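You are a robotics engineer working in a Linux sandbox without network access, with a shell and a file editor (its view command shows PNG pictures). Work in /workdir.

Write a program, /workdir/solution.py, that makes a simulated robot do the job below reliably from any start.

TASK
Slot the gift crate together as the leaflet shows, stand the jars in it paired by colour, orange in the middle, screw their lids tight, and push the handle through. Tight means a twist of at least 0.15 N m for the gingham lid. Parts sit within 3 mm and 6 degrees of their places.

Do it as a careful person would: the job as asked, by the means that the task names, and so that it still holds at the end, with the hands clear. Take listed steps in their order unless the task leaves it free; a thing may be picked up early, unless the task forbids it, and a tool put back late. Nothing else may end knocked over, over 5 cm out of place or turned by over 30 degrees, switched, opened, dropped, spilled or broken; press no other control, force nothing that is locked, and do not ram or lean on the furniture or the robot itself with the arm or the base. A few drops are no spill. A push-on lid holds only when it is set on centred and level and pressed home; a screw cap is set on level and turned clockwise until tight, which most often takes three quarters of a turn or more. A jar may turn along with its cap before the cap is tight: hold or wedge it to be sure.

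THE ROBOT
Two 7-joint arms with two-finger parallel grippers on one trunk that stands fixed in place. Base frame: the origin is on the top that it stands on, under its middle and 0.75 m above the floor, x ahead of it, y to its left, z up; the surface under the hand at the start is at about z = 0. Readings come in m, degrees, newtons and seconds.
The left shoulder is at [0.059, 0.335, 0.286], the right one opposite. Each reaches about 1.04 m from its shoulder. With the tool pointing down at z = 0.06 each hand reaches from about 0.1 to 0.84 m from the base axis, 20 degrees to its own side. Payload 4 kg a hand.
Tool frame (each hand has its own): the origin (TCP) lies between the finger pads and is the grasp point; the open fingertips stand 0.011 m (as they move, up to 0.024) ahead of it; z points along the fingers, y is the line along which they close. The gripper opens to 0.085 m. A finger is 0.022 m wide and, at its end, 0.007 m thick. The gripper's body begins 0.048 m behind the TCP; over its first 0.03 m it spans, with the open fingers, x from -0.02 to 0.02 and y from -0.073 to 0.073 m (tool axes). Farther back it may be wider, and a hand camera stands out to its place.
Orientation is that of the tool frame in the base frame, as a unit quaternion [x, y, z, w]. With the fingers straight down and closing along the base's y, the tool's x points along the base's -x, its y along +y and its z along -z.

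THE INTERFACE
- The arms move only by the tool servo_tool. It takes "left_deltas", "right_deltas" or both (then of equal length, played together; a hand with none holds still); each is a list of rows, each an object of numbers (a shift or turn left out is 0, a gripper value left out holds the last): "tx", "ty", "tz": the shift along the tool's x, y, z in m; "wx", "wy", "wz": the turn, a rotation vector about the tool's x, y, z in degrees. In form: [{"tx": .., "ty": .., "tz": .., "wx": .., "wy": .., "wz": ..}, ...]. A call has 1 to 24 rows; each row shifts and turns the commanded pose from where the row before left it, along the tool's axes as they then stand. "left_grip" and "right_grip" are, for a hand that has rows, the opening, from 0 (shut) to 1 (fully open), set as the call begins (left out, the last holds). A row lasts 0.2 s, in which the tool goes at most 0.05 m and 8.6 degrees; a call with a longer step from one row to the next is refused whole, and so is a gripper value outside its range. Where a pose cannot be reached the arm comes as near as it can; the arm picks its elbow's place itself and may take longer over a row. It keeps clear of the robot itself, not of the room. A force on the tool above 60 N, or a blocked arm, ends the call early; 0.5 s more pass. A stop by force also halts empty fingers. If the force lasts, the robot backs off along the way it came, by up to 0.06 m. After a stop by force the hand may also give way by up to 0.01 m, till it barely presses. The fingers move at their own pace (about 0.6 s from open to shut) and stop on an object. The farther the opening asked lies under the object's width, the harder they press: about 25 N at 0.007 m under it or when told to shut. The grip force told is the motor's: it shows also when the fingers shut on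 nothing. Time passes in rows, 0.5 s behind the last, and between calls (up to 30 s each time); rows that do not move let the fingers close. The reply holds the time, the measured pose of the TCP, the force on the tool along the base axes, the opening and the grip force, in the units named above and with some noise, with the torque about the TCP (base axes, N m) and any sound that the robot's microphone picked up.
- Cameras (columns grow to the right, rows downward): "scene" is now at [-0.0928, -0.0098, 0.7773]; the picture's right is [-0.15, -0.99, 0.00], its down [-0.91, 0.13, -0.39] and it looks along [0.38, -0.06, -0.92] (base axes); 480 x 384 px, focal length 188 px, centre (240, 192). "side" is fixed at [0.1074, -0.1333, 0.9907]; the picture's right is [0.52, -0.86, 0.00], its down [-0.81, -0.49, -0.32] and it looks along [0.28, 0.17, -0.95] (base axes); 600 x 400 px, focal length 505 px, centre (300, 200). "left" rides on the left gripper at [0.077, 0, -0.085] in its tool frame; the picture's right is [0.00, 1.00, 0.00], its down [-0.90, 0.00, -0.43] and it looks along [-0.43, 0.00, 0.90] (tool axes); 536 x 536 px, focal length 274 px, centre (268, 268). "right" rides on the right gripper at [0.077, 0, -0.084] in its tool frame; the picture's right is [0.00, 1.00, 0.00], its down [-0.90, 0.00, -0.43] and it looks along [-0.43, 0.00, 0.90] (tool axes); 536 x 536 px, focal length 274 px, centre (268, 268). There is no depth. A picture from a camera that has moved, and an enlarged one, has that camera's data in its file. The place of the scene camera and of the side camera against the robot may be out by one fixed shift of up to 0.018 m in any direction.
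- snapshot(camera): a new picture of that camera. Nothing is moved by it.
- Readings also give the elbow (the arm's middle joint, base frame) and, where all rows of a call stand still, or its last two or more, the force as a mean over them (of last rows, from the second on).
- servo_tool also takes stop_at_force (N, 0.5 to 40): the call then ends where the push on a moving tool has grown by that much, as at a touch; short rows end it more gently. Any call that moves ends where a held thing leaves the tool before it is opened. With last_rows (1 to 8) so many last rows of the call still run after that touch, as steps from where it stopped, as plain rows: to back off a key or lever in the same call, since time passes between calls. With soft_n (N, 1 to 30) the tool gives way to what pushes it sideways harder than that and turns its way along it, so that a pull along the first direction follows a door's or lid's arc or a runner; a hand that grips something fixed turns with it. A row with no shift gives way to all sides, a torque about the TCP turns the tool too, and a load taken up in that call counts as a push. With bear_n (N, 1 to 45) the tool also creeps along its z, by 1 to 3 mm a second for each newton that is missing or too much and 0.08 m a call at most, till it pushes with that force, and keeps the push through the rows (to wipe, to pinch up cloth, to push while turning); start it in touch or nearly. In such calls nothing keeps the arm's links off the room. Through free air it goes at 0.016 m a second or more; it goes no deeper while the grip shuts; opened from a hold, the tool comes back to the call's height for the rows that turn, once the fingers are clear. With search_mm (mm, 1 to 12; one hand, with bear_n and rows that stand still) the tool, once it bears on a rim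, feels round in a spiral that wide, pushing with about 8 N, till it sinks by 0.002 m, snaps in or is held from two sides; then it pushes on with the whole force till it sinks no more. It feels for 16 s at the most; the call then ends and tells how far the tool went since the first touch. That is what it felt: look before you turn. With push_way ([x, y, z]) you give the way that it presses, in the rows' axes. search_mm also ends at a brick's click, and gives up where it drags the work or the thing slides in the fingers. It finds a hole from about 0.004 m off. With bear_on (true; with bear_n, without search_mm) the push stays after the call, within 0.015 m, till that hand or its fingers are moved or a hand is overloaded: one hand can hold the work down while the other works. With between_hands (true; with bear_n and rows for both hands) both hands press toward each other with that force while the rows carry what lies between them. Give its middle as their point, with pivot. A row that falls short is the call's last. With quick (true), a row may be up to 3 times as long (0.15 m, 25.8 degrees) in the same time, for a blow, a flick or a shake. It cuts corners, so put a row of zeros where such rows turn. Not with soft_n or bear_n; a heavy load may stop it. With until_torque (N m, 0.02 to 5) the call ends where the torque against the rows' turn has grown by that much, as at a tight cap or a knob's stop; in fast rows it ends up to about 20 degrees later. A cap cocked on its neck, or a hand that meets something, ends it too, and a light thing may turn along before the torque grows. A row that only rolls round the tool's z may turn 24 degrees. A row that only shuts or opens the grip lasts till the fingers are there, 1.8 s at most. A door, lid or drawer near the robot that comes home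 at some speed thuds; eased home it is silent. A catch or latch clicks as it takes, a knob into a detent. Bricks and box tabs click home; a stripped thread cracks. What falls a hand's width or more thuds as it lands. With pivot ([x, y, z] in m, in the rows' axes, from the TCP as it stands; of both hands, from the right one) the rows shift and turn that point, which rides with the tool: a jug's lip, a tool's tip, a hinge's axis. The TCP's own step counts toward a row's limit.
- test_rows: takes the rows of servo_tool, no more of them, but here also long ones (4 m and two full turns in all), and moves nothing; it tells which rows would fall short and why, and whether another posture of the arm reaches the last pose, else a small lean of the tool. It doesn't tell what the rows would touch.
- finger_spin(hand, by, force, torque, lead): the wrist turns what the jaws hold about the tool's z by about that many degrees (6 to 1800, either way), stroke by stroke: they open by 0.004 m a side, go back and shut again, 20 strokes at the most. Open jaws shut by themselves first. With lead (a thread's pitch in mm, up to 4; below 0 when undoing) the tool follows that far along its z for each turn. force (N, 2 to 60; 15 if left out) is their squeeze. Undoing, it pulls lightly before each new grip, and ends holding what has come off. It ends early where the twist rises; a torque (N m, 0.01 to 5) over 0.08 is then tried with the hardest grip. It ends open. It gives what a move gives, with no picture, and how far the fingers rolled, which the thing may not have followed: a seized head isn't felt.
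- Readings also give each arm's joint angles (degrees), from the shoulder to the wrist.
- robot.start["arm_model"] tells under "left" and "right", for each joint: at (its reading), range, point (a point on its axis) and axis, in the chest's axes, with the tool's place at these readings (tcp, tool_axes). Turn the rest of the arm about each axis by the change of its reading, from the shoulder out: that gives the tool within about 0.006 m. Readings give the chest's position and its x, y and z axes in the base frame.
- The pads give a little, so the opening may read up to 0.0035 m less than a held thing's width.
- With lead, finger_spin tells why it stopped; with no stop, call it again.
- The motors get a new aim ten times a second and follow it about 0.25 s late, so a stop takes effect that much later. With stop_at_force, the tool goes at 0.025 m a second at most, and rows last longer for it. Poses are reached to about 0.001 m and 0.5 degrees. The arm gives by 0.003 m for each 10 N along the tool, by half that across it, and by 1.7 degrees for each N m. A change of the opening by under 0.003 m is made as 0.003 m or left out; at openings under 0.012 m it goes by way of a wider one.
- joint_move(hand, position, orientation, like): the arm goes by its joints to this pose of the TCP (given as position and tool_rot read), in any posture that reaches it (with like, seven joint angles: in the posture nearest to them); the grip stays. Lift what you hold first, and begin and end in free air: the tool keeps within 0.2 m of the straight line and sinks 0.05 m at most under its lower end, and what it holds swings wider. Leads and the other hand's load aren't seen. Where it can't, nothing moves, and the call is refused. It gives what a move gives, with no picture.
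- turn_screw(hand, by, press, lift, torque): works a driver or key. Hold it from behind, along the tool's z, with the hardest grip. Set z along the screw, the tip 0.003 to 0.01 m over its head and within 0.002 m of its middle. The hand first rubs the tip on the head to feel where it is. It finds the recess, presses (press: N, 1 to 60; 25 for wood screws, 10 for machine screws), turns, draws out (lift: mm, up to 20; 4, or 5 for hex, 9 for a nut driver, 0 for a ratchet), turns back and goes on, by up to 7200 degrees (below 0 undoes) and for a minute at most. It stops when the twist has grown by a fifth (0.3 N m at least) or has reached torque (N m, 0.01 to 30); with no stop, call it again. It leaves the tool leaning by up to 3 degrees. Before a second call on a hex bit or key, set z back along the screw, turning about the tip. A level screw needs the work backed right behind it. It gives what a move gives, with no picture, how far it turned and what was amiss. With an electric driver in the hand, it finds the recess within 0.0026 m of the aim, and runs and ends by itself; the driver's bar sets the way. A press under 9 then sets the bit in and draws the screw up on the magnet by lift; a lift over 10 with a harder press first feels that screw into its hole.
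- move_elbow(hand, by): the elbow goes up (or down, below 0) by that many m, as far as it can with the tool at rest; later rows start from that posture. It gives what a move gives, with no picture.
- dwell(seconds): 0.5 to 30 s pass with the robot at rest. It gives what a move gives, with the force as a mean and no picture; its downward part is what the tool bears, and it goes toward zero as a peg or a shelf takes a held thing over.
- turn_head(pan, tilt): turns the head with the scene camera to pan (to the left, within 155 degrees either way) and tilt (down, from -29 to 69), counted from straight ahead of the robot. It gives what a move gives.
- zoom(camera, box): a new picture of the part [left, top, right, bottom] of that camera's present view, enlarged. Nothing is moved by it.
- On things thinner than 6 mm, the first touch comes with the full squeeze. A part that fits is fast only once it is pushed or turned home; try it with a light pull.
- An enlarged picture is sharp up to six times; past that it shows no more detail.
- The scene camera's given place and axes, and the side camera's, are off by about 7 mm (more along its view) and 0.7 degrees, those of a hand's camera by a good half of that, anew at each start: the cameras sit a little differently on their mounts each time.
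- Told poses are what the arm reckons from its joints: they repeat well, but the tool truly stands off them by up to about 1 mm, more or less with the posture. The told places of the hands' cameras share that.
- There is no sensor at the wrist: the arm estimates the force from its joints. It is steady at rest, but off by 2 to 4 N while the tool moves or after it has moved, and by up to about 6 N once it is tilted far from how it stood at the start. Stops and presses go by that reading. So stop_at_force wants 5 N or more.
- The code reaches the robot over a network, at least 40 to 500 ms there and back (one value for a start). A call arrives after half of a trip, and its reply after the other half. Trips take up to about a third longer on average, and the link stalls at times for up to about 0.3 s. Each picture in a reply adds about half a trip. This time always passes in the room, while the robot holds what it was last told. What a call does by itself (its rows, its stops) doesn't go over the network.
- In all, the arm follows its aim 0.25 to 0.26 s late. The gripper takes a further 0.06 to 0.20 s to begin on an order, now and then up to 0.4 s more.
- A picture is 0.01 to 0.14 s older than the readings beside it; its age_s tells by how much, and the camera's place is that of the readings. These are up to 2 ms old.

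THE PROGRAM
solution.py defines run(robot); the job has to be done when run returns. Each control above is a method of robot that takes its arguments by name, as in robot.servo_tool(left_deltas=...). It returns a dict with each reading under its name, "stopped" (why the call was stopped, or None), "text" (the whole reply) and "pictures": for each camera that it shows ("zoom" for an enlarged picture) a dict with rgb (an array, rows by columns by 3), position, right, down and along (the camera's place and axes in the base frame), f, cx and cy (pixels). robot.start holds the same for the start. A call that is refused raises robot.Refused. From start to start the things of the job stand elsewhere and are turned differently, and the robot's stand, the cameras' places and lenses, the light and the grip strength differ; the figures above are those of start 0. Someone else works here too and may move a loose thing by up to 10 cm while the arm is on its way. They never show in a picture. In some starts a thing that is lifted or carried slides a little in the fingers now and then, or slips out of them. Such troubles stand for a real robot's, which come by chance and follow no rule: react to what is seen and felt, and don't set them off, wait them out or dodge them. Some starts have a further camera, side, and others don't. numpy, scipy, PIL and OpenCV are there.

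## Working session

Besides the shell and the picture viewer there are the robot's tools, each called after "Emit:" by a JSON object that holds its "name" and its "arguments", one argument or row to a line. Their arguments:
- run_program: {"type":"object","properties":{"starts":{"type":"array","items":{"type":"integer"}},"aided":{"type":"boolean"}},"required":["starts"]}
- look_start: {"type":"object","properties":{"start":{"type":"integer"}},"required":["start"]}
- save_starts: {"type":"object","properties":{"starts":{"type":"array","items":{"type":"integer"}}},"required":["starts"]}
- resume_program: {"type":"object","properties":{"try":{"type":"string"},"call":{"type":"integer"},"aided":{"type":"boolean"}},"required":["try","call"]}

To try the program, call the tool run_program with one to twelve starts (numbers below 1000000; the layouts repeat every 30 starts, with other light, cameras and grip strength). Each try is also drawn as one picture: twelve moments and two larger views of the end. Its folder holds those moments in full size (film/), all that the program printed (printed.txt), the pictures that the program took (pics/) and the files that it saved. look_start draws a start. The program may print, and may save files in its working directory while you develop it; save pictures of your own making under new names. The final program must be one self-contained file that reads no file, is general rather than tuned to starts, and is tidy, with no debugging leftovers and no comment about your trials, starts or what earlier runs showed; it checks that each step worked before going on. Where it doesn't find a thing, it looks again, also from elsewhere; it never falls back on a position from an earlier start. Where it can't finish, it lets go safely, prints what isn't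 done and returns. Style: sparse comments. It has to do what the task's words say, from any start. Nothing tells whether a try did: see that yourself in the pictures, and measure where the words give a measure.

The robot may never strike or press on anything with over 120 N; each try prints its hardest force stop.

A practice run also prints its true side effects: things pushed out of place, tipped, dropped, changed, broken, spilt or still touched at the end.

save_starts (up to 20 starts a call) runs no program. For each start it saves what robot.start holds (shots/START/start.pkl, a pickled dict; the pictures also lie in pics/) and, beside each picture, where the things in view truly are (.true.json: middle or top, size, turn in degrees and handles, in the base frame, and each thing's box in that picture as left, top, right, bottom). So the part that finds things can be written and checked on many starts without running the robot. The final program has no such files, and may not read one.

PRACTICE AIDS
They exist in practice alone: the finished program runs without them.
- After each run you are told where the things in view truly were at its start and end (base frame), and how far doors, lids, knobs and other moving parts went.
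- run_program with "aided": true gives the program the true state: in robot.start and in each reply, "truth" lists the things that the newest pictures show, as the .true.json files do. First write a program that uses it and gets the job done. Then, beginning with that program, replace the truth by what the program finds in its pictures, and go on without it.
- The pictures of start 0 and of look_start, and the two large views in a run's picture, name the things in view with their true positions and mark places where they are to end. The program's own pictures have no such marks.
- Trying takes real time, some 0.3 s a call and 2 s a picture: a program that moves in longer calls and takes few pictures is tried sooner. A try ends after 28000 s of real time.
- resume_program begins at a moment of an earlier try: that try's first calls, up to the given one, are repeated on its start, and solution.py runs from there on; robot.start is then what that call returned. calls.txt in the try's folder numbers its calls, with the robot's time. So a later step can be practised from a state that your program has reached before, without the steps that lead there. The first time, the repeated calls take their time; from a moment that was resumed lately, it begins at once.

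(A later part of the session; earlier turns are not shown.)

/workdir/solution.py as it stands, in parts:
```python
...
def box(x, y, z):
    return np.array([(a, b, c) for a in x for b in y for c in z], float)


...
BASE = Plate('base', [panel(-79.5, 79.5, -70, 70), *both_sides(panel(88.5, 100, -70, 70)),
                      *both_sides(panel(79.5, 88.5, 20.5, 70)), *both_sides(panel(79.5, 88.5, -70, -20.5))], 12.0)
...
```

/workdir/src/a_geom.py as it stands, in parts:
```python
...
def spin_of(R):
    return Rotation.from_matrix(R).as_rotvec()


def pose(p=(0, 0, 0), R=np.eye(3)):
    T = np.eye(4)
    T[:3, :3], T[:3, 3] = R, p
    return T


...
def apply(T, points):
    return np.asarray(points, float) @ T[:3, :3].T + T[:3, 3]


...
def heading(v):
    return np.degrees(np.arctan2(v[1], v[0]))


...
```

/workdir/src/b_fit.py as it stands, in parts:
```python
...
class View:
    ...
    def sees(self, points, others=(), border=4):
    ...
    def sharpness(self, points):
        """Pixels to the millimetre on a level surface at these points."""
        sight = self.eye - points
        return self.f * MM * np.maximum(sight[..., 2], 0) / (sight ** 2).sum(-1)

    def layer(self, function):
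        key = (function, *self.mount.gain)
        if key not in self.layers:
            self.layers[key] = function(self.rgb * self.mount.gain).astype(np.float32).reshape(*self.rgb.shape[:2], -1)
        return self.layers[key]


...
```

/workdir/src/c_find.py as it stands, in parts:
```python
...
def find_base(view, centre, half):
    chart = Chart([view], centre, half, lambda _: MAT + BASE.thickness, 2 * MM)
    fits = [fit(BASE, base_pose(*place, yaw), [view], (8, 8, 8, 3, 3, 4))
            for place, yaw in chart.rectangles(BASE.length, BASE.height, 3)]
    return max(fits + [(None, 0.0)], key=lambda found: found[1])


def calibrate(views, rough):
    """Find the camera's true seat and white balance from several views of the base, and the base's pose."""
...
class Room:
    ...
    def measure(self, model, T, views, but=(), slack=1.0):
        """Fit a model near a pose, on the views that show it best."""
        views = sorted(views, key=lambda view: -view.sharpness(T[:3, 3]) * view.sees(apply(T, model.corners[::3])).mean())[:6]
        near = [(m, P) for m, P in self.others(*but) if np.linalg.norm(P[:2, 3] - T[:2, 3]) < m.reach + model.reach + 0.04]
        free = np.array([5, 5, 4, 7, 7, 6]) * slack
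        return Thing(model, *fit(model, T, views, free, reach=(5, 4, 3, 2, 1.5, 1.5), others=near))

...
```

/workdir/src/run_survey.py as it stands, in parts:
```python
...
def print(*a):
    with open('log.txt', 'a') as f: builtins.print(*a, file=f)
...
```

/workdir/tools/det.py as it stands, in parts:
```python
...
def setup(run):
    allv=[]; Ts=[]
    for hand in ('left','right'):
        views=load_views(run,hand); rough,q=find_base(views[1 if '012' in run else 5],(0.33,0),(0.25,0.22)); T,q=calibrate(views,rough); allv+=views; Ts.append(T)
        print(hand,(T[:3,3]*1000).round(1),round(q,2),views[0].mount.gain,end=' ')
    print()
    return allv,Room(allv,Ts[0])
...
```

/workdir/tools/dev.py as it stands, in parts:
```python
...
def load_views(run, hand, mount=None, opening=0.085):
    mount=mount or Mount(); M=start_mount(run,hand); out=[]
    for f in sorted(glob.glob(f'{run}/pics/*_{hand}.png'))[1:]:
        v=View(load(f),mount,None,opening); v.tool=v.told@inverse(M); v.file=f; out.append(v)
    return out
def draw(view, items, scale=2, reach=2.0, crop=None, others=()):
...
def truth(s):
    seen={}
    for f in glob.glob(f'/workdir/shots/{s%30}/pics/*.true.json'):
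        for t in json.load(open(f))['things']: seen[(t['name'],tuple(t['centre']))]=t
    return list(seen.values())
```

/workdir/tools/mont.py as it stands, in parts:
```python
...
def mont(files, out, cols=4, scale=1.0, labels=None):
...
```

```bash
cd /workdir && cat tools/dev.py tools/det.py tools/util.py tools/mont.py; ls runs
```

```text
import sys, glob, json, pickle, os, re
sys.path.insert(0,'/workdir/tools')
import numpy as np, cv2
from util import load, save
from mont import mont
np.set_printoptions(precision=4, suppress=True, linewidth=170)
for f in sorted(glob.glob('/workdir/src/[a-c]_*.py')):
    exec(compile(open(f).read(), f, 'exec'))
def start_mount(run, hand):
    s=int(run.split('start')[-1].strip('/'))
    pic=load(f'{run}/pics/000_{hand}')
    d=pickle.load(open(f'/workdir/shots/{s%30}/start.pkl','rb'))
    tool=pose(d[hand+'_position'],Rotation.from_quat(d[hand+'_tool_rot']).as_matrix())
    pic=load(f'/workdir/shots/{s%30}/pics/000_{hand}')
    v=View(pic,Mount(),tool,0.085)
    return inverse(tool)@v.told
def load_views(run, hand, mount=None, opening=0.085):
    mount=mount or Mount(); M=start_mount(run,hand); out=[]
    for f in sorted(glob.glob(f'{run}/pics/*_{hand}.png'))[1:]:
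        v=View(load(f),mount,None,opening); v.tool=v.told@inverse(M); v.file=f; out.append(v)
    return out
def draw(view, items, scale=2, reach=2.0, crop=None, others=()):
    im=cv2.resize(view.rgb.astype(np.uint8),None,fx=scale,fy=scale,interpolation=cv2.INTER_CUBIC)
    S=lambda u:tuple(np.round(((u+0.5)*scale-0.5)*16).astype(int))
    allp=[]
    for model,T in items:
        P,H,_,_=model.edges(view,T)
        if not len(P): continue
        k=view.sees(P,others)
        for p,h in zip(P[k],H[k]):
            cv2.line(im,S(view.project(p-h)),S(view.project(p+h)),(0,255,0),1,cv2.LINE_AA,4)
        allp.append(view.project(P))
    if crop and allp:
        u=(np.vstack(allp)*scale); c=np.clip((u.min(0)+u.max(0))/2,crop/2,np.array(im.shape[1::-1])-crop/2).astype(int)
        im=im[c[1]-crop//2:c[1]+crop//2,c[0]-crop//2:c[0]+crop//2]
    return im
def draw_solid(im, view, solid, T, scale=2, col=(0,255,255)):
    for p in solid.pieces:
        P=apply(T,p)
        if (apply(inverse(view.frame),P)[:,2]<0.005).any(): continue
        h=cv2.convexHull(((view.project(P)+0.5)*scale-0.5).astype(np.float32))
        cv2.polylines(im,[np.round(h*16).astype(np.int32)],True,col,1,cv2.LINE_AA,4)
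    return im
def truth(s):
    seen={}
    for f in glob.glob(f'/workdir/shots/{s%30}/pics/*.true.json'):
        for t in json.load(open(f))['things']: seen[(t['name'],tuple(t['centre']))]=t
    return list(seen.values())
import sys, time; sys.path.insert(0,'tools')
from dev import *
class Trouble(Exception): pass
def setup(run):
    allv=[]; Ts=[]
    for hand in ('left','right'):
        views=load_views(run,hand); rough,q=find_base(views[1 if '012' in run else 5],(0.33,0),(0.25,0.22)); T,q=calibrate(views,rough); allv+=views; Ts.append(T)
        print(hand,(T[:3,3]*1000).round(1),round(q,2),views[0].mount.gain,end=' ')
    print()
    return allv,Room(allv,Ts[0])
NAME={'end':'crate end','side':'crate side','handle':'crate handle'}
if __name__=='__main__':
  ims=[]
  for run in sys.argv[1:]:
    s=int(run.split('start')[1]); t0=time.time(); print('==',s)
    views,room=setup(run); tr=truth(s)
    print('tray',room.tray[:2,3],room.tray_half,round(heading(room.tray[:3,0]),1),'card',room.leaflet and (room.leaflet.model.corners[[0,3],:2].ravel(),round(heading(room.leaflet.T[:3,0]),1)))
    for model,n in ((END,2),(SIDE,2),(HANDLE,1),(LONG,1),(SHORT,2),(JAR,6),(LID,6)):
        t=time.time(); LOG.clear(); f=room.search(model,views,n); room.things+=f; out=[]
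        for th in f:
            c=[x for x in tr if model.name in x['name']]; x=min(c,key=lambda x:np.linalg.norm(x['centre']-th.place)); d=np.linalg.norm(x['centre']-th.place)*1000
            per={'jar':90}.get(model.name,180)
            dy=wrap(heading(th.T[:3,0])-x['yaw'],per) if model not in (LID,HANDLE) else 0
            bad=(model is not LID and d>2.5) or (th.jam and th.jam not in x['name']) or abs(dy)>3
            out.append('%.2f'%th.score+(' t%.0f'%th.tilt if 3<th.tilt and model is not HANDLE else '')+(' !!d%.1f y%.0f T%d %s'%(d,dy,x['tilt'],th.place.round(3)) if bad else ''))
        rej=[l for l in LOG if not any(np.linalg.norm(l[2]-th.place)<0.02 for th in room.things)]
        print(' ',model.name,'MISSING' if len(f)<n else '',' | '.join(out),'  best false',max(rej,key=lambda l:l[3])[1:] if rej else None,'%.1fs'%(time.time()-t))
    ch=Chart(views,room.centre,room.half,lambda p:room.floor(p)+0.008); im=np.clip(ch.mean(plain),0,255).astype(np.uint8).copy()
    for th in room.things+room.fixtures[1:]:
        for p in th.model.pieces:
            u=((apply(th.T,p)[:,:2]-ch.low)/ch.cell)[:,::-1]; cv2.polylines(im,[cv2.convexHull(u.astype(np.int32))],True,(0,0,0),1)
    ims.append(im[::-1,::-1])
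  mont(ims,'v/m%s.png'%sys.argv[1][-2:],3)
import json, numpy as np, cv2
from PIL import Image
def load(path):
    path=path.replace('.png','').replace('.json','')
    d=json.load(open(path+'.json')); d={k:(np.array(v) if isinstance(v,list) else v) for k,v in d.items()}
    d['rgb']=np.array(Image.open(path+'.png').convert('RGB')); return d
def proj(pic,P):
    d=np.asarray(P)-pic['position']; z=d@pic['along']
    return np.stack([pic['cx']+pic['f']*(d@pic['right'])/z, pic['cy']+pic['f']*(d@pic['down'])/z],-1)
def rect(pic,o,a,b,ra,rb,res):
    A=np.arange(ra[0],ra[1],res)+res/2; B=np.arange(rb[1],rb[0],-res)-res/2
    P=np.array(o)+A[None,:,None]*np.array(a)+B[:,None,None]*np.array(b)
    u=(proj(pic,P)-0.5).astype(np.float32)
    return cv2.remap(pic['rgb'],u[...,0],u[...,1],cv2.INTER_CUBIC)
def grid(im,ra,rb,res,step=0.01):
    im=im.copy(); ov=im.copy()
    for v in np.arange(np.ceil(ra[0]/step)*step,ra[1],step):
        x=int(round((v-ra[0])/res)); cv2.line(ov,(x,0),(x,im.shape[0]),(0,0,255),1); cv2.putText(im,'%d'%round(v*1000),(x+2,12),0,0.4,(255,0,255),1); cv2.putText(ov,'%d'%round(v*1000),(x+2,12),0,0.4,(255,0,255),1)
    for v in np.arange(np.ceil(rb[0]/step)*step,rb[1],step):
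        y=int(round((rb[1]-v)/res)); cv2.line(ov,(0,y),(im.shape[1],y),(0,0,255),1); cv2.putText(im,'%d'%round(v*1000),(2,y-2),0,0.4,(255,0,255),1); cv2.putText(ov,'%d'%round(v*1000),(2,y-2),0,0.4,(255,0,255),1)
    return cv2.addWeighted(im,0.65,ov,0.35,0)
def save(p,im): Image.fromarray(im).save(p)
import sys, numpy as np
from PIL import Image, ImageDraw
def mont(files, out, cols=4, scale=1.0, labels=None):
    ims=[Image.open(f).convert('RGB') if isinstance(f,str) else Image.fromarray(f) for f in files]
    ims=[i.resize((int(i.width*scale),int(i.height*scale)),Image.LANCZOS) for i in ims]
    w=max(i.width for i in ims); h=max(i.height for i in ims)
    rows=(len(ims)+cols-1)//cols
    M=Image.new('RGB',(w*cols,h*rows))
    for k,i in enumerate(ims):
        M.paste(i,((k%cols)*w,(k//cols)*h))
        lab = labels[k] if labels else (files[k][-28:] if isinstance(files[k],str) else str(k))
        d=ImageDraw.Draw(M); d.rectangle([(k%cols)*w,(k//cols)*h,(k%cols)*w+6*len(lab)+4,(k//cols)*h+12],fill='black'); d.text(((k%cols)*w+2,(k//cols)*h),lab,fill='yellow')
    M.save(out)
if __name__=='__main__':
    mont(sys.argv[4:], sys.argv[1], int(sys.argv[2]), float(sys.argv[3]))
003_start4
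004_start4
005_start4
006_start0
006_start13
006_start14
006_start19
007_start4
008_start4
009_start4
010_start4
011_start4
012_start30
012_start31
012_start37
012_start42
012_start43
012_start44
012_start45
012_start49
012_start53
012_start57
```

```bash
cd /workdir && ls v | head -80; cat src/dev_motion.py | head -90; cat tools/dims.py; ls runs/007_start4 runs/007_start4/pics | head -80
```

```text
a.png
a.txt
b.png
b.txt
calib.pkl
calib2.pkl
m.png
m0.png
m1.png
m30.png
m44.png
import numpy as np, cv2, pickle, builtins
def print(*a):
    with open('log.txt', 'a') as f: builtins.print(*a, file=f)
from scipy.spatial.transform import Rotation as Rot

DOWN = np.diag([-1.0, 1.0, -1.0])
def rot(axis, deg):
    return Rot.from_euler(axis, deg, degrees=True).as_matrix()
def facing(yaw, pitch=0.0, roll=0.0):
    return rot('z', yaw) @ rot('y', pitch) @ rot('x', roll) @ DOWN
def rotvec(R):
    return Rot.from_matrix(R).as_rotvec()

class Arm:
    def __init__(s, robot, name):
        s.r, s.n = robot, name
        s.side = 1 if name == 'left' else -1
        s.read(robot.start)
        s.p = s.mp.copy()
        az = np.degrees(np.arctan2(s.mp[1] - 0.335 * s.side, s.mp[0] - 0.059))
        near = az + s.side * (160 - robot.start[name + '_joint angles'][6])
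        s.a = Rot.from_matrix(s.mR @ DOWN).as_euler('ZYX', degrees=True)
        s.a[0] += 360 * np.round((near - s.a[0]) / 360)
    def read(s, rep):
        s.rep = rep
        s.mp = np.array(rep[s.n + '_position']); s.mR = Rot.from_quat(rep[s.n + '_tool_rot']).as_matrix()
        s.f = np.array(rep[s.n + '_force']); s.open = rep[s.n + '_opening']; s.tq = np.array(rep[s.n + '_torque'])
    def rows(s, p0, a0, p, a, step, turn):
        n = int(max(1, np.ceil(np.linalg.norm(p - p0) / step), np.ceil(np.linalg.norm(a - a0) / turn)))
        out = []
        for k in range(n):
            R0, R1 = facing(*(a0 + (a - a0) * k / n)), facing(*(a0 + (a - a0) * (k + 1) / n))
            t = R0.T @ (p - p0) / n; w = np.degrees(rotvec(R0.T @ R1))
            out.append(dict(zip(('tx', 'ty', 'tz', 'wx', 'wy', 'wz'), map(float, [*t, *w]))))
        return out
    def go(s, p=None, a=None, grip=None, step=0.04, turn=8.0, rest=0, pre=0, **kw):
        p = s.p if p is None else np.array(p, float)
        a = s.a if a is None else np.array((list(np.atleast_1d(a)) + [0, 0])[:3], float)
        rows = [{'tx': 0.0}] * pre + s.rows(s.p, s.a, p, a, step, turn) + [{'tx': 0.0}] * rest
        while rows:
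            args = {s.n + '_deltas': rows[:24]}; rows = rows[24:]
            if grip is not None: args[s.n + '_grip'] = float(np.clip(grip / 0.085, 0, 1))
            rep = s.r.servo_tool(**args, **kw)
            s.read(rep)
            short = [l for l in rep['text'].split('\n') if 'reach' in l or 'sound' in l or 'heard' in l]
            if short: print(short)
            if rep['stopped'] or 'out of reach' in rep['text']:
                print('STOP', rep['stopped'], s.mp, s.f)
                d = p - s.p
                e = Rot.from_matrix(s.mR @ DOWN).as_euler('ZYX', degrees=True)
                e[0] += 360 * np.round(((s.a[0] + a[0]) / 2 - e[0]) / 360)
                if rep['stopped'] and "row's line" in rep['stopped']:
                    if np.linalg.norm(d) > 1e-6 and np.allclose(a, s.a):
                        s.p = s.p + d * ((s.mp - s.p) @ d) / (d @ d)
                    else:
                        s.a = np.array([e[0], s.a[1], s.a[2]])
                else:
                    s.p, s.a = s.mp.copy(), e
                return False
        s.p, s.a = p, a
        return True
    def err(s):
        return np.round((s.mp - s.p) * 1000, 1), np.round(np.degrees(rotvec(s.mR @ facing(*s.a).T)), 2)
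    def view(s, target, dist, yaw, pitch, row=-12.0):
        R = facing(yaw, pitch)
        ang = np.radians(25.4 + row)
        ray = R @ np.array([-np.sin(ang), 0, np.cos(ang)])
        return np.array(target) - ray * dist - R @ np.array([0.077, 0, -0.085])
    def snap(s):
        return s.r.snapshot(camera=s.n)['pictures'][s.n]

    def settle(s):
        for k in range(3):
            e = s.p - s.mp; w = rotvec(s.mR.T @ facing(*s.a))
            if np.abs(e).max() < 0.00035 and np.abs(w).max() < 0.004: break
            t = s.mR.T @ e
            row = dict(zip(('tx', 'ty', 'tz', 'wx', 'wy', 'wz'), map(float, [*t, *np.degrees(w)])))
            s.read(s.r.servo_tool(**{s.n + '_deltas': [row, {'tx': 0.0}, {'tx': 0.0}]}))
            print('  settle', k, (e * 1000).round(1), np.degrees(w).round(2), s.err())
    def say(s, tag):
        print(tag, 't', s.rep['time_s'], s.mp, s.err(), 'F', s.f, 'T', s.tq, 'open', s.open, s.rep[s.n + '_gripper_force'])
import sys, time; sys.path.insert(0,'tools')
from dev import *
cal=pickle.load(open('v/calib2.pkl','rb'))
def views_of(s,hand):
    run=f'runs/012_start{s}'; v=load_views(run,hand); v[0].mount.error=cal[run,hand][1]; return v
sets={s:views_of(s,'right') for s in (30,31,45,57)}
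def resid(model,T,vs,free,group=None):
    T,q=fit(model,T,vs,free,reach=(3,2,1.5))
    es=[e for e in (find_edges(v,model,T,2.0) for v in vs) if e]
    sh=np.concatenate([e['shift'] for e in es]); g=np.concatenate([e['group'] for e in es]); w=np.concatenate([e['weight'] for e in es])
    return T,q,[np.mean((w*np.exp(-2*sh**2))[g==k]) for k in np.unique(g)]
def jar(r,zr,h,c,zs):
    return Round('jar',[p/MM for p in JAR.pieces],shade,loops=[(ring(r,zr,24),0),(rounded_square(h,c,zs,24),0)],screen=np.vstack([ring(18.5,14,16),ring(18.5,20,16)]),folds=4)
places=[(0.437,-0.25),(0.437,-0.33),(0.437,-0.17),(0.513,-0.17)]
def score(m,Ts,free=(1,1,.01,.01,.01,.01)):
    r=[resid(m,T,[v for v in vs if v.sharpness(T[:3,3])>0.6],free) for vs in sets.values() for T in Ts]
    return np.mean([x[2] for x in r],0), np.mean([x[1] for x in r])
Ts=[pose([*p,0.035]) for p in places]
x=[16.1,22,19.5,6,10]
for it in range(0):
  for k,steps in enumerate([(-.6,-.3,0,.3,.6),(-2,-1,0,1,2),(-1,-.5,0,.5,1),(-2,-1,0,1,2),(-2,-1,0,1,2)]):
    sc=[score(jar(*[v+(d if i==k else 0) for i,v in enumerate(x)]),Ts)[0].sum() for d in steps]
    x[k]+=steps[int(np.argmax(sc))]; print(k,np.round(sc,2),x)
def lid(r,rt,rl,zl):
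    return Round('lid',[np.vstack([ring(r,-5.5,24),ring(r,4.7,24),ring(rt,5.5,24)])],redness,silhouette=1,loops=[(ring(rl,zl,24),-1)])
Ts=[pose([0.361,-0.17,0.0145]),pose([0.361,-0.25,0.0145]),pose([0.361,-0.33,0.0145])]
x=[21,20.3,20,5.5]
for it in range(2):
  for k,steps in enumerate([(-.6,-.3,0,.3,.6),(-1,-.5,0,.5),(-1,-.5,0,.5,1),(-1,-.5,0,.5,1)]):
    sc=[score(lid(*[v+(d if i==k else 0) for i,v in enumerate(x)]),Ts)[0].sum() for d in steps]
    x[k]+=steps[int(np.argmax(sc))]; print(k,np.round(sc,2),x)

def handle(r,l,c):
    return Round('handle',[np.vstack([ring(rr,z*s,16) for rr,z in ((r,l-c),(r-c,l)) for s in (-1,1)])],shade,silhouette=0)
Ts=[pose([0.515,0,0.023],rot('x',90))]
x=[6,100,1]
for it in range(2):
  for k,steps in enumerate([(-.6,-.3,0,.3,.6),(-1,-.5,0,.5,1),(-.9,-.5,0,.5,1,2)]):
    sc=[score(handle(*[v+(d if i==k else 0) for i,v in enumerate(x)]),Ts,(1,1,1,.5,.01,.5))[0].sum() for d in steps]
    x[k]+=steps[int(np.argmax(sc))]; print(k,np.round(sc,2),x)
sets={s:views_of(s,'left') for s in (30,31,45,57)}
for s,vs in sets.items():
  for X in (0.348,0.292):
    oth=[(END,pose([0.64-X,0.22,0.072],rot('z',90)))]
    T,q=fit(END,pose([X,0.22,0.072],rot('z',90)),vs,(2,2,2,2,2,1),others=oth); print(T[:3,3]*1000,q)
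im=[draw(v,[(END,T)],4,crop=450,others=oth) for v in vs[5:]]
vs=views_of(45,'right')
J=jar(16.1,22,19.5,6,10); L=lid(21,20.3,20,5.5); H=handle(*x)
im+=[draw(v,[(J,pose([0.437,-0.25,0.035])),(L,pose([0.361,-0.25,0.0145]))],3,crop=450) for v in vs[6:]]+[draw(vs[5],[(H,Ts[0])],2,crop=450)]
mont(im,'v/m.png',5,0.8)
runs/007_start4:
calls.txt
film
film.png
log.txt
pics
printed.txt
solution.py

runs/007_start4/pics:
000_left.json
000_left.png
000_right.json
000_right.png
000_scene.json
000_scene.png
000_side.json
000_side.png
019_left.json
019_left.png
046_left.json
046_left.png
073_left.json
073_left.png
099_left.json
099_left.png
124_left.json
124_left.png
148_left.json
148_left.png
172_left.json
172_left.png
179_left.json
179_left.png
195_right.json
195_right.png
217_right.json
217_right.png
241_right.json
241_right.png
265_right.json
265_right.png
289_right.json
289_right.png
310_right.json
310_right.png
318_right.json
318_right.png
```

View /workdir/v/m30.png

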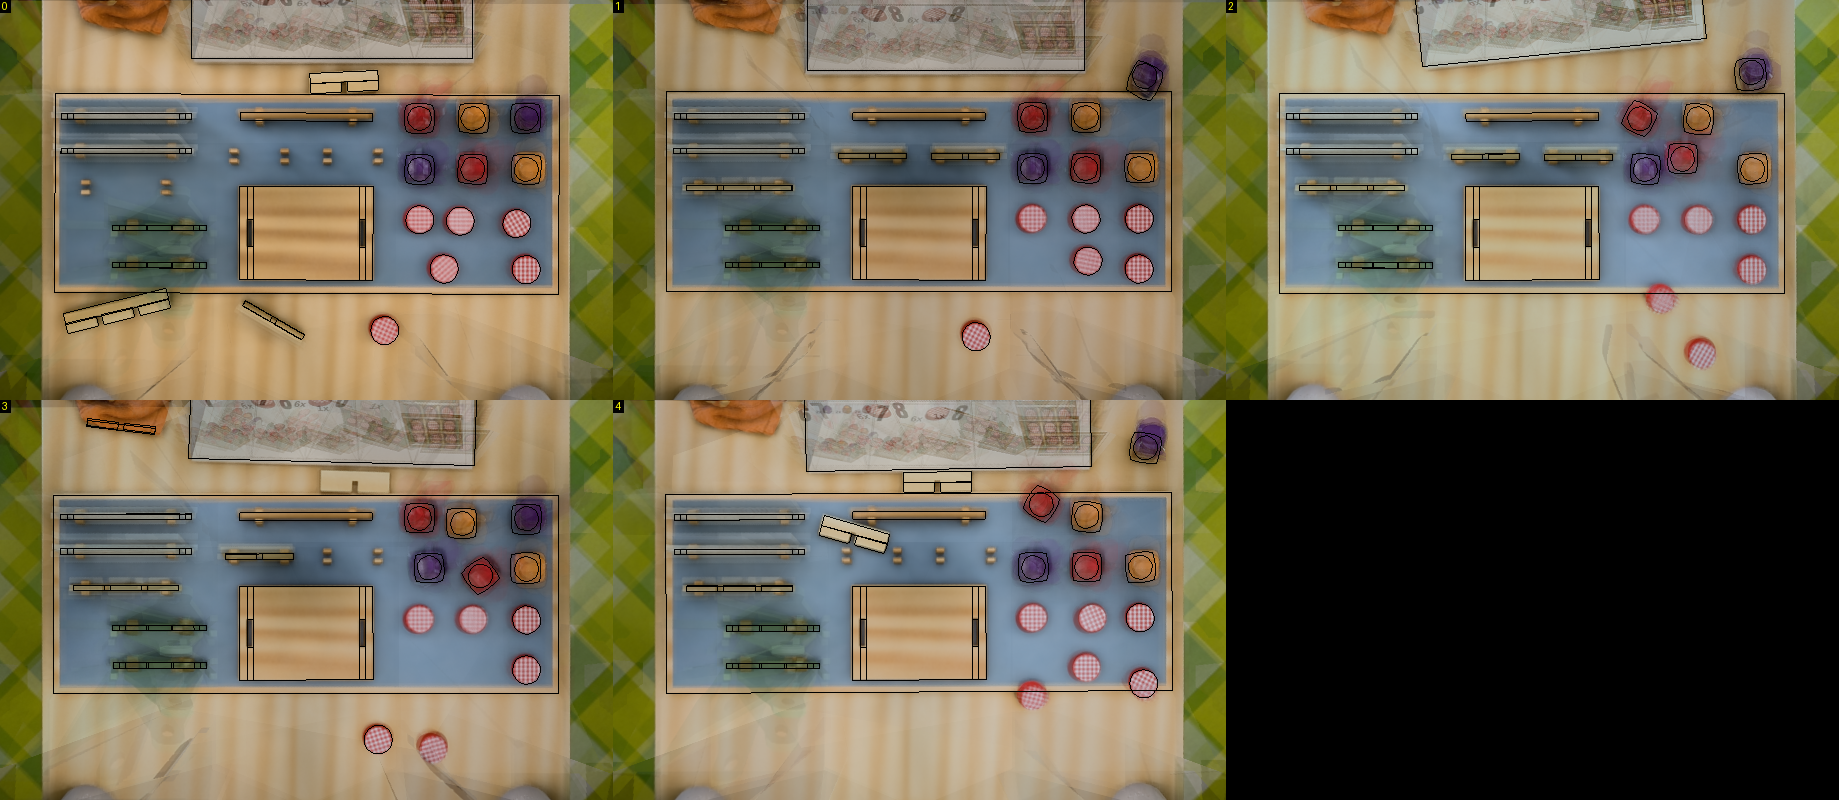

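View /workdir/start0/pics/000_side.png

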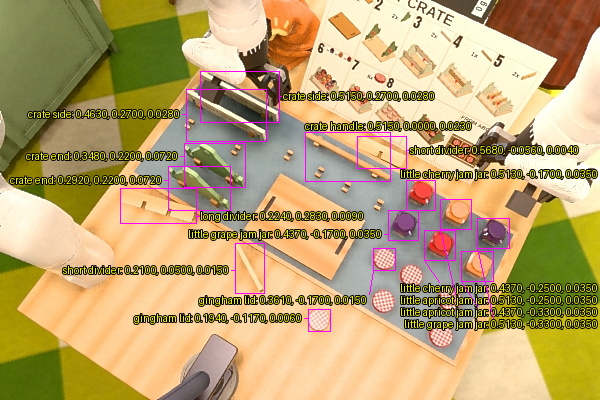

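```bash
cd /workdir && cat > tools/lidv.py <<'EOF'
import sys; sys.path.insert(0,'tools')
from det import *
ims=[]
for s in (37,42,30):
    run=f'runs/012_start{s}'
    views,room=setup(run)
    vs=views[10:]
    for t in [t for t in truth(s) if 'lid' in t['name']][:3]:
        T=pose(t['centre'])
        th=room.measure(LID,T,vs)
        print(s,t['centre'],t['tilt'],th.place,round(th.tilt),round(th.score,2))
        best=sorted(vs,key=lambda v:-v.sharpness(T[:3,3])*v.sees(T[None,:3,3])[0])[:3]
        for v in best:
            ims.append(draw(v,[(LID,T)],4,crop=260))
            r=v.layer(redness)[...,0]; v2=View.__new__(View); v2.__dict__=dict(v.__dict__); v2.rgb=np.dstack([np.clip(r*10+40,0,255)]*3)
            ims.append(draw(v2,[(LID,T)],4,crop=260))
mont(ims,'v/m.png',6,0.8)
EOF
python3 tools/lidv.py
```

```text
left [340.6  -0.3  14.8] 0.91 [0.7944 0.885  1.    ] right [339.1   0.1  15.6] 0.88 [0.7433 0.8553 1.    ] 
37 [0.361, -0.17, 0.015] 0 [ 0.3601 -0.1703  0.0154] 1 0.82
37 [0.242, -0.194, 0.012] 19 [ 0.2413 -0.194   0.0122] 20 0.7
left [340.    0.4  14.9] 0.94 [0.7858 0.896  1.    ] right [339.2  -0.2  15.5] 0.94 [0.8452 0.9244 1.    ] 
42 [0.361, -0.17, 0.015] 0 [ 0.3601 -0.1702  0.0152] 1 0.86
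42 [0.18, -0.108, 0.006] 0 [ 0.1797 -0.1078  0.0062] 1 0.82
left [340.3  -0.4  14.9] 0.93 [0.9104 0.9266 1.    ] right [339.6  -0.9  15.4] 0.93 [0.8664 0.9152 1.    ] 
30 [0.361, -0.17, 0.015] 0 [ 0.3605 -0.1707  0.0153] 0 0.79
30 [0.194, -0.117, 0.006] 0 [ 0.1945 -0.118   0.0064] 2 0.66
```

View /workdir/v/m.png

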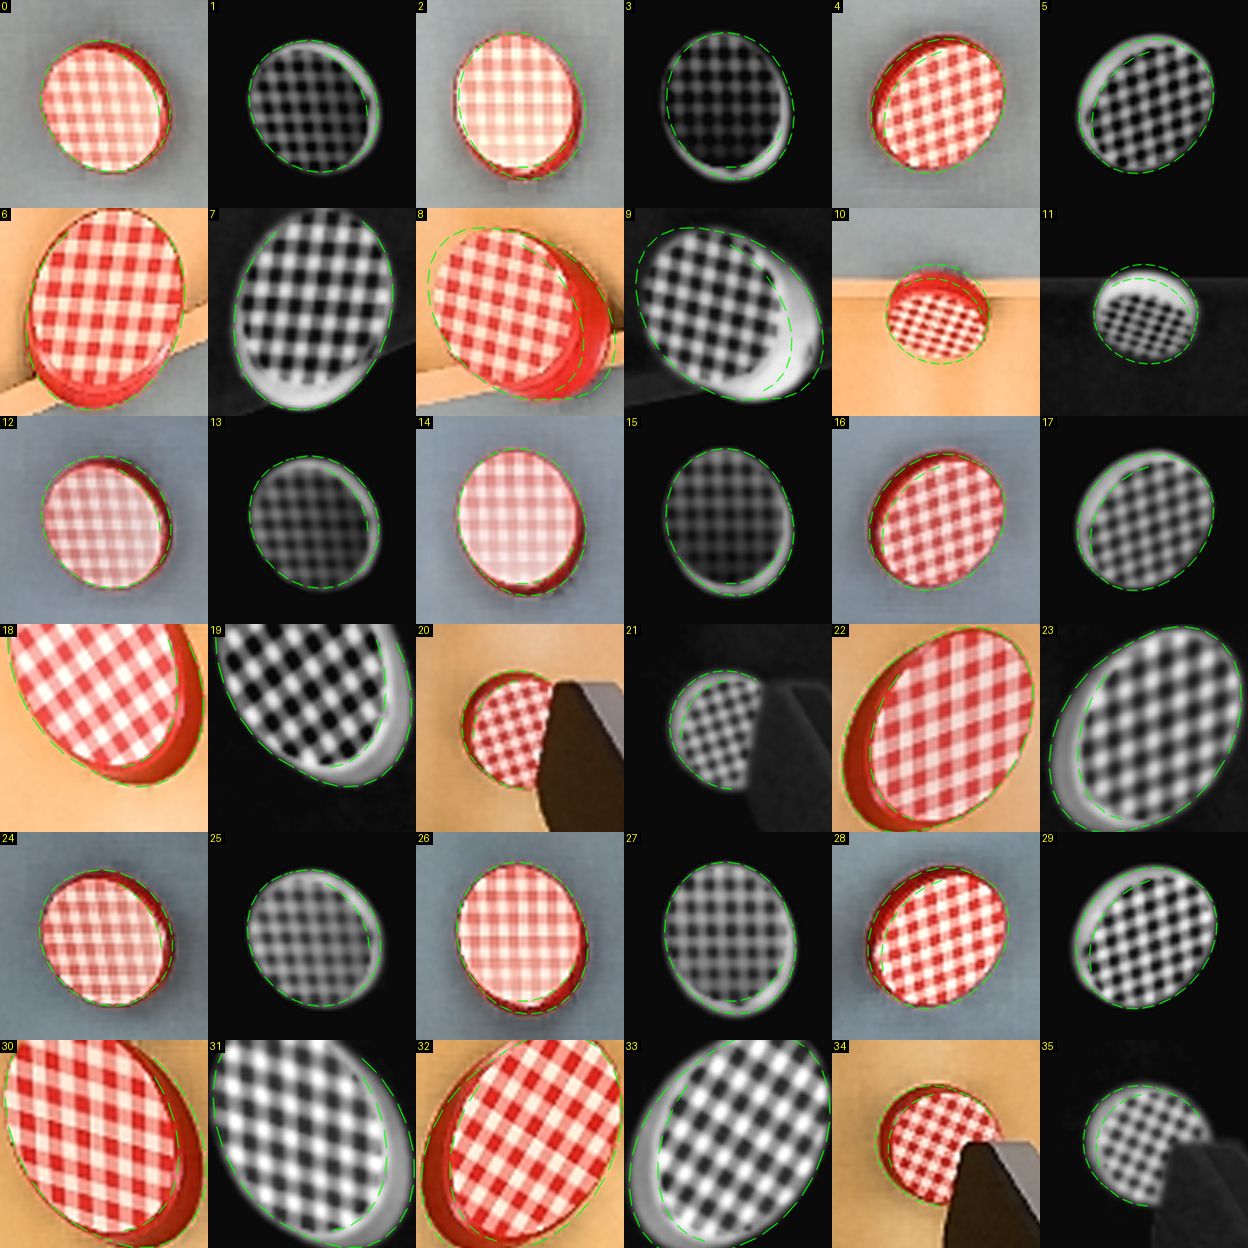

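```bash
cd /workdir && cat > tools/t1.py <<'EOF'
import sys; sys.path.insert(0,'tools')
from det import *
views=load_views('runs/012_start53','left')
rough,q=find_base(views[1],(0.33,0),(0.25,0.22)); print(rough[:3,3],heading(rough[:3,0]),q)
corners=box((-0.1, 0.1), (0.006,), (-0.07, 0.07))
ims=[]
for v in views:
    n=v.sees(apply(rough,corners)).sum()
    T,s=find_base(v,rough[:2,3],(0.15,0.15)) if n>=3 else (None,0)
    print(n,s,None if T is None else (T[:3,3],heading(T[:3,0])))
    if T is not None: ims.append(draw(v,[(BASE,T)],1))
T,q=calibrate(views,rough); print(T[:3,3],q,views[0].mount.error[:3,3],np.degrees(spin_of(views[0].mount.error[:3,:3])))
mont(ims,'v/m.png',4,0.8)
EOF
python3 tools/t1.py
```

```text
[ 0.3397 -0.0037  0.0229] 89.44275318751964 0.8988305777547576
4 0.9638973852332438 (array([0.3393, 0.0007, 0.0226]), np.float64(89.41923019135731))
4 0.8988586189155681 (array([ 0.3397, -0.0037,  0.0229]), np.float64(89.44238333871417))
4 0.9647618953014995 (array([ 0.3391, -0.0041,  0.0226]), np.float64(89.4004869891145))
4 0.734483385215865 (array([ 0.3445, -0.0042,  0.0212]), np.float64(89.44088651361285))
4 0.37985288593723404 (array([ 0.3459, -0.0114,  0.0197]), np.float64(90.07471821284793))
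4 0.8747426087127905 (array([ 0.3452, -0.0009,  0.0228]), np.float64(89.34749162852935))
2 0 None
2 0 None
2 0 None
2 0 None
[ 0.341  -0.0015  0.0148] 0.765374153200683 [-0.0027 -0.0042  0.0071] [-0.4494  0.0816 -0.2438]
```

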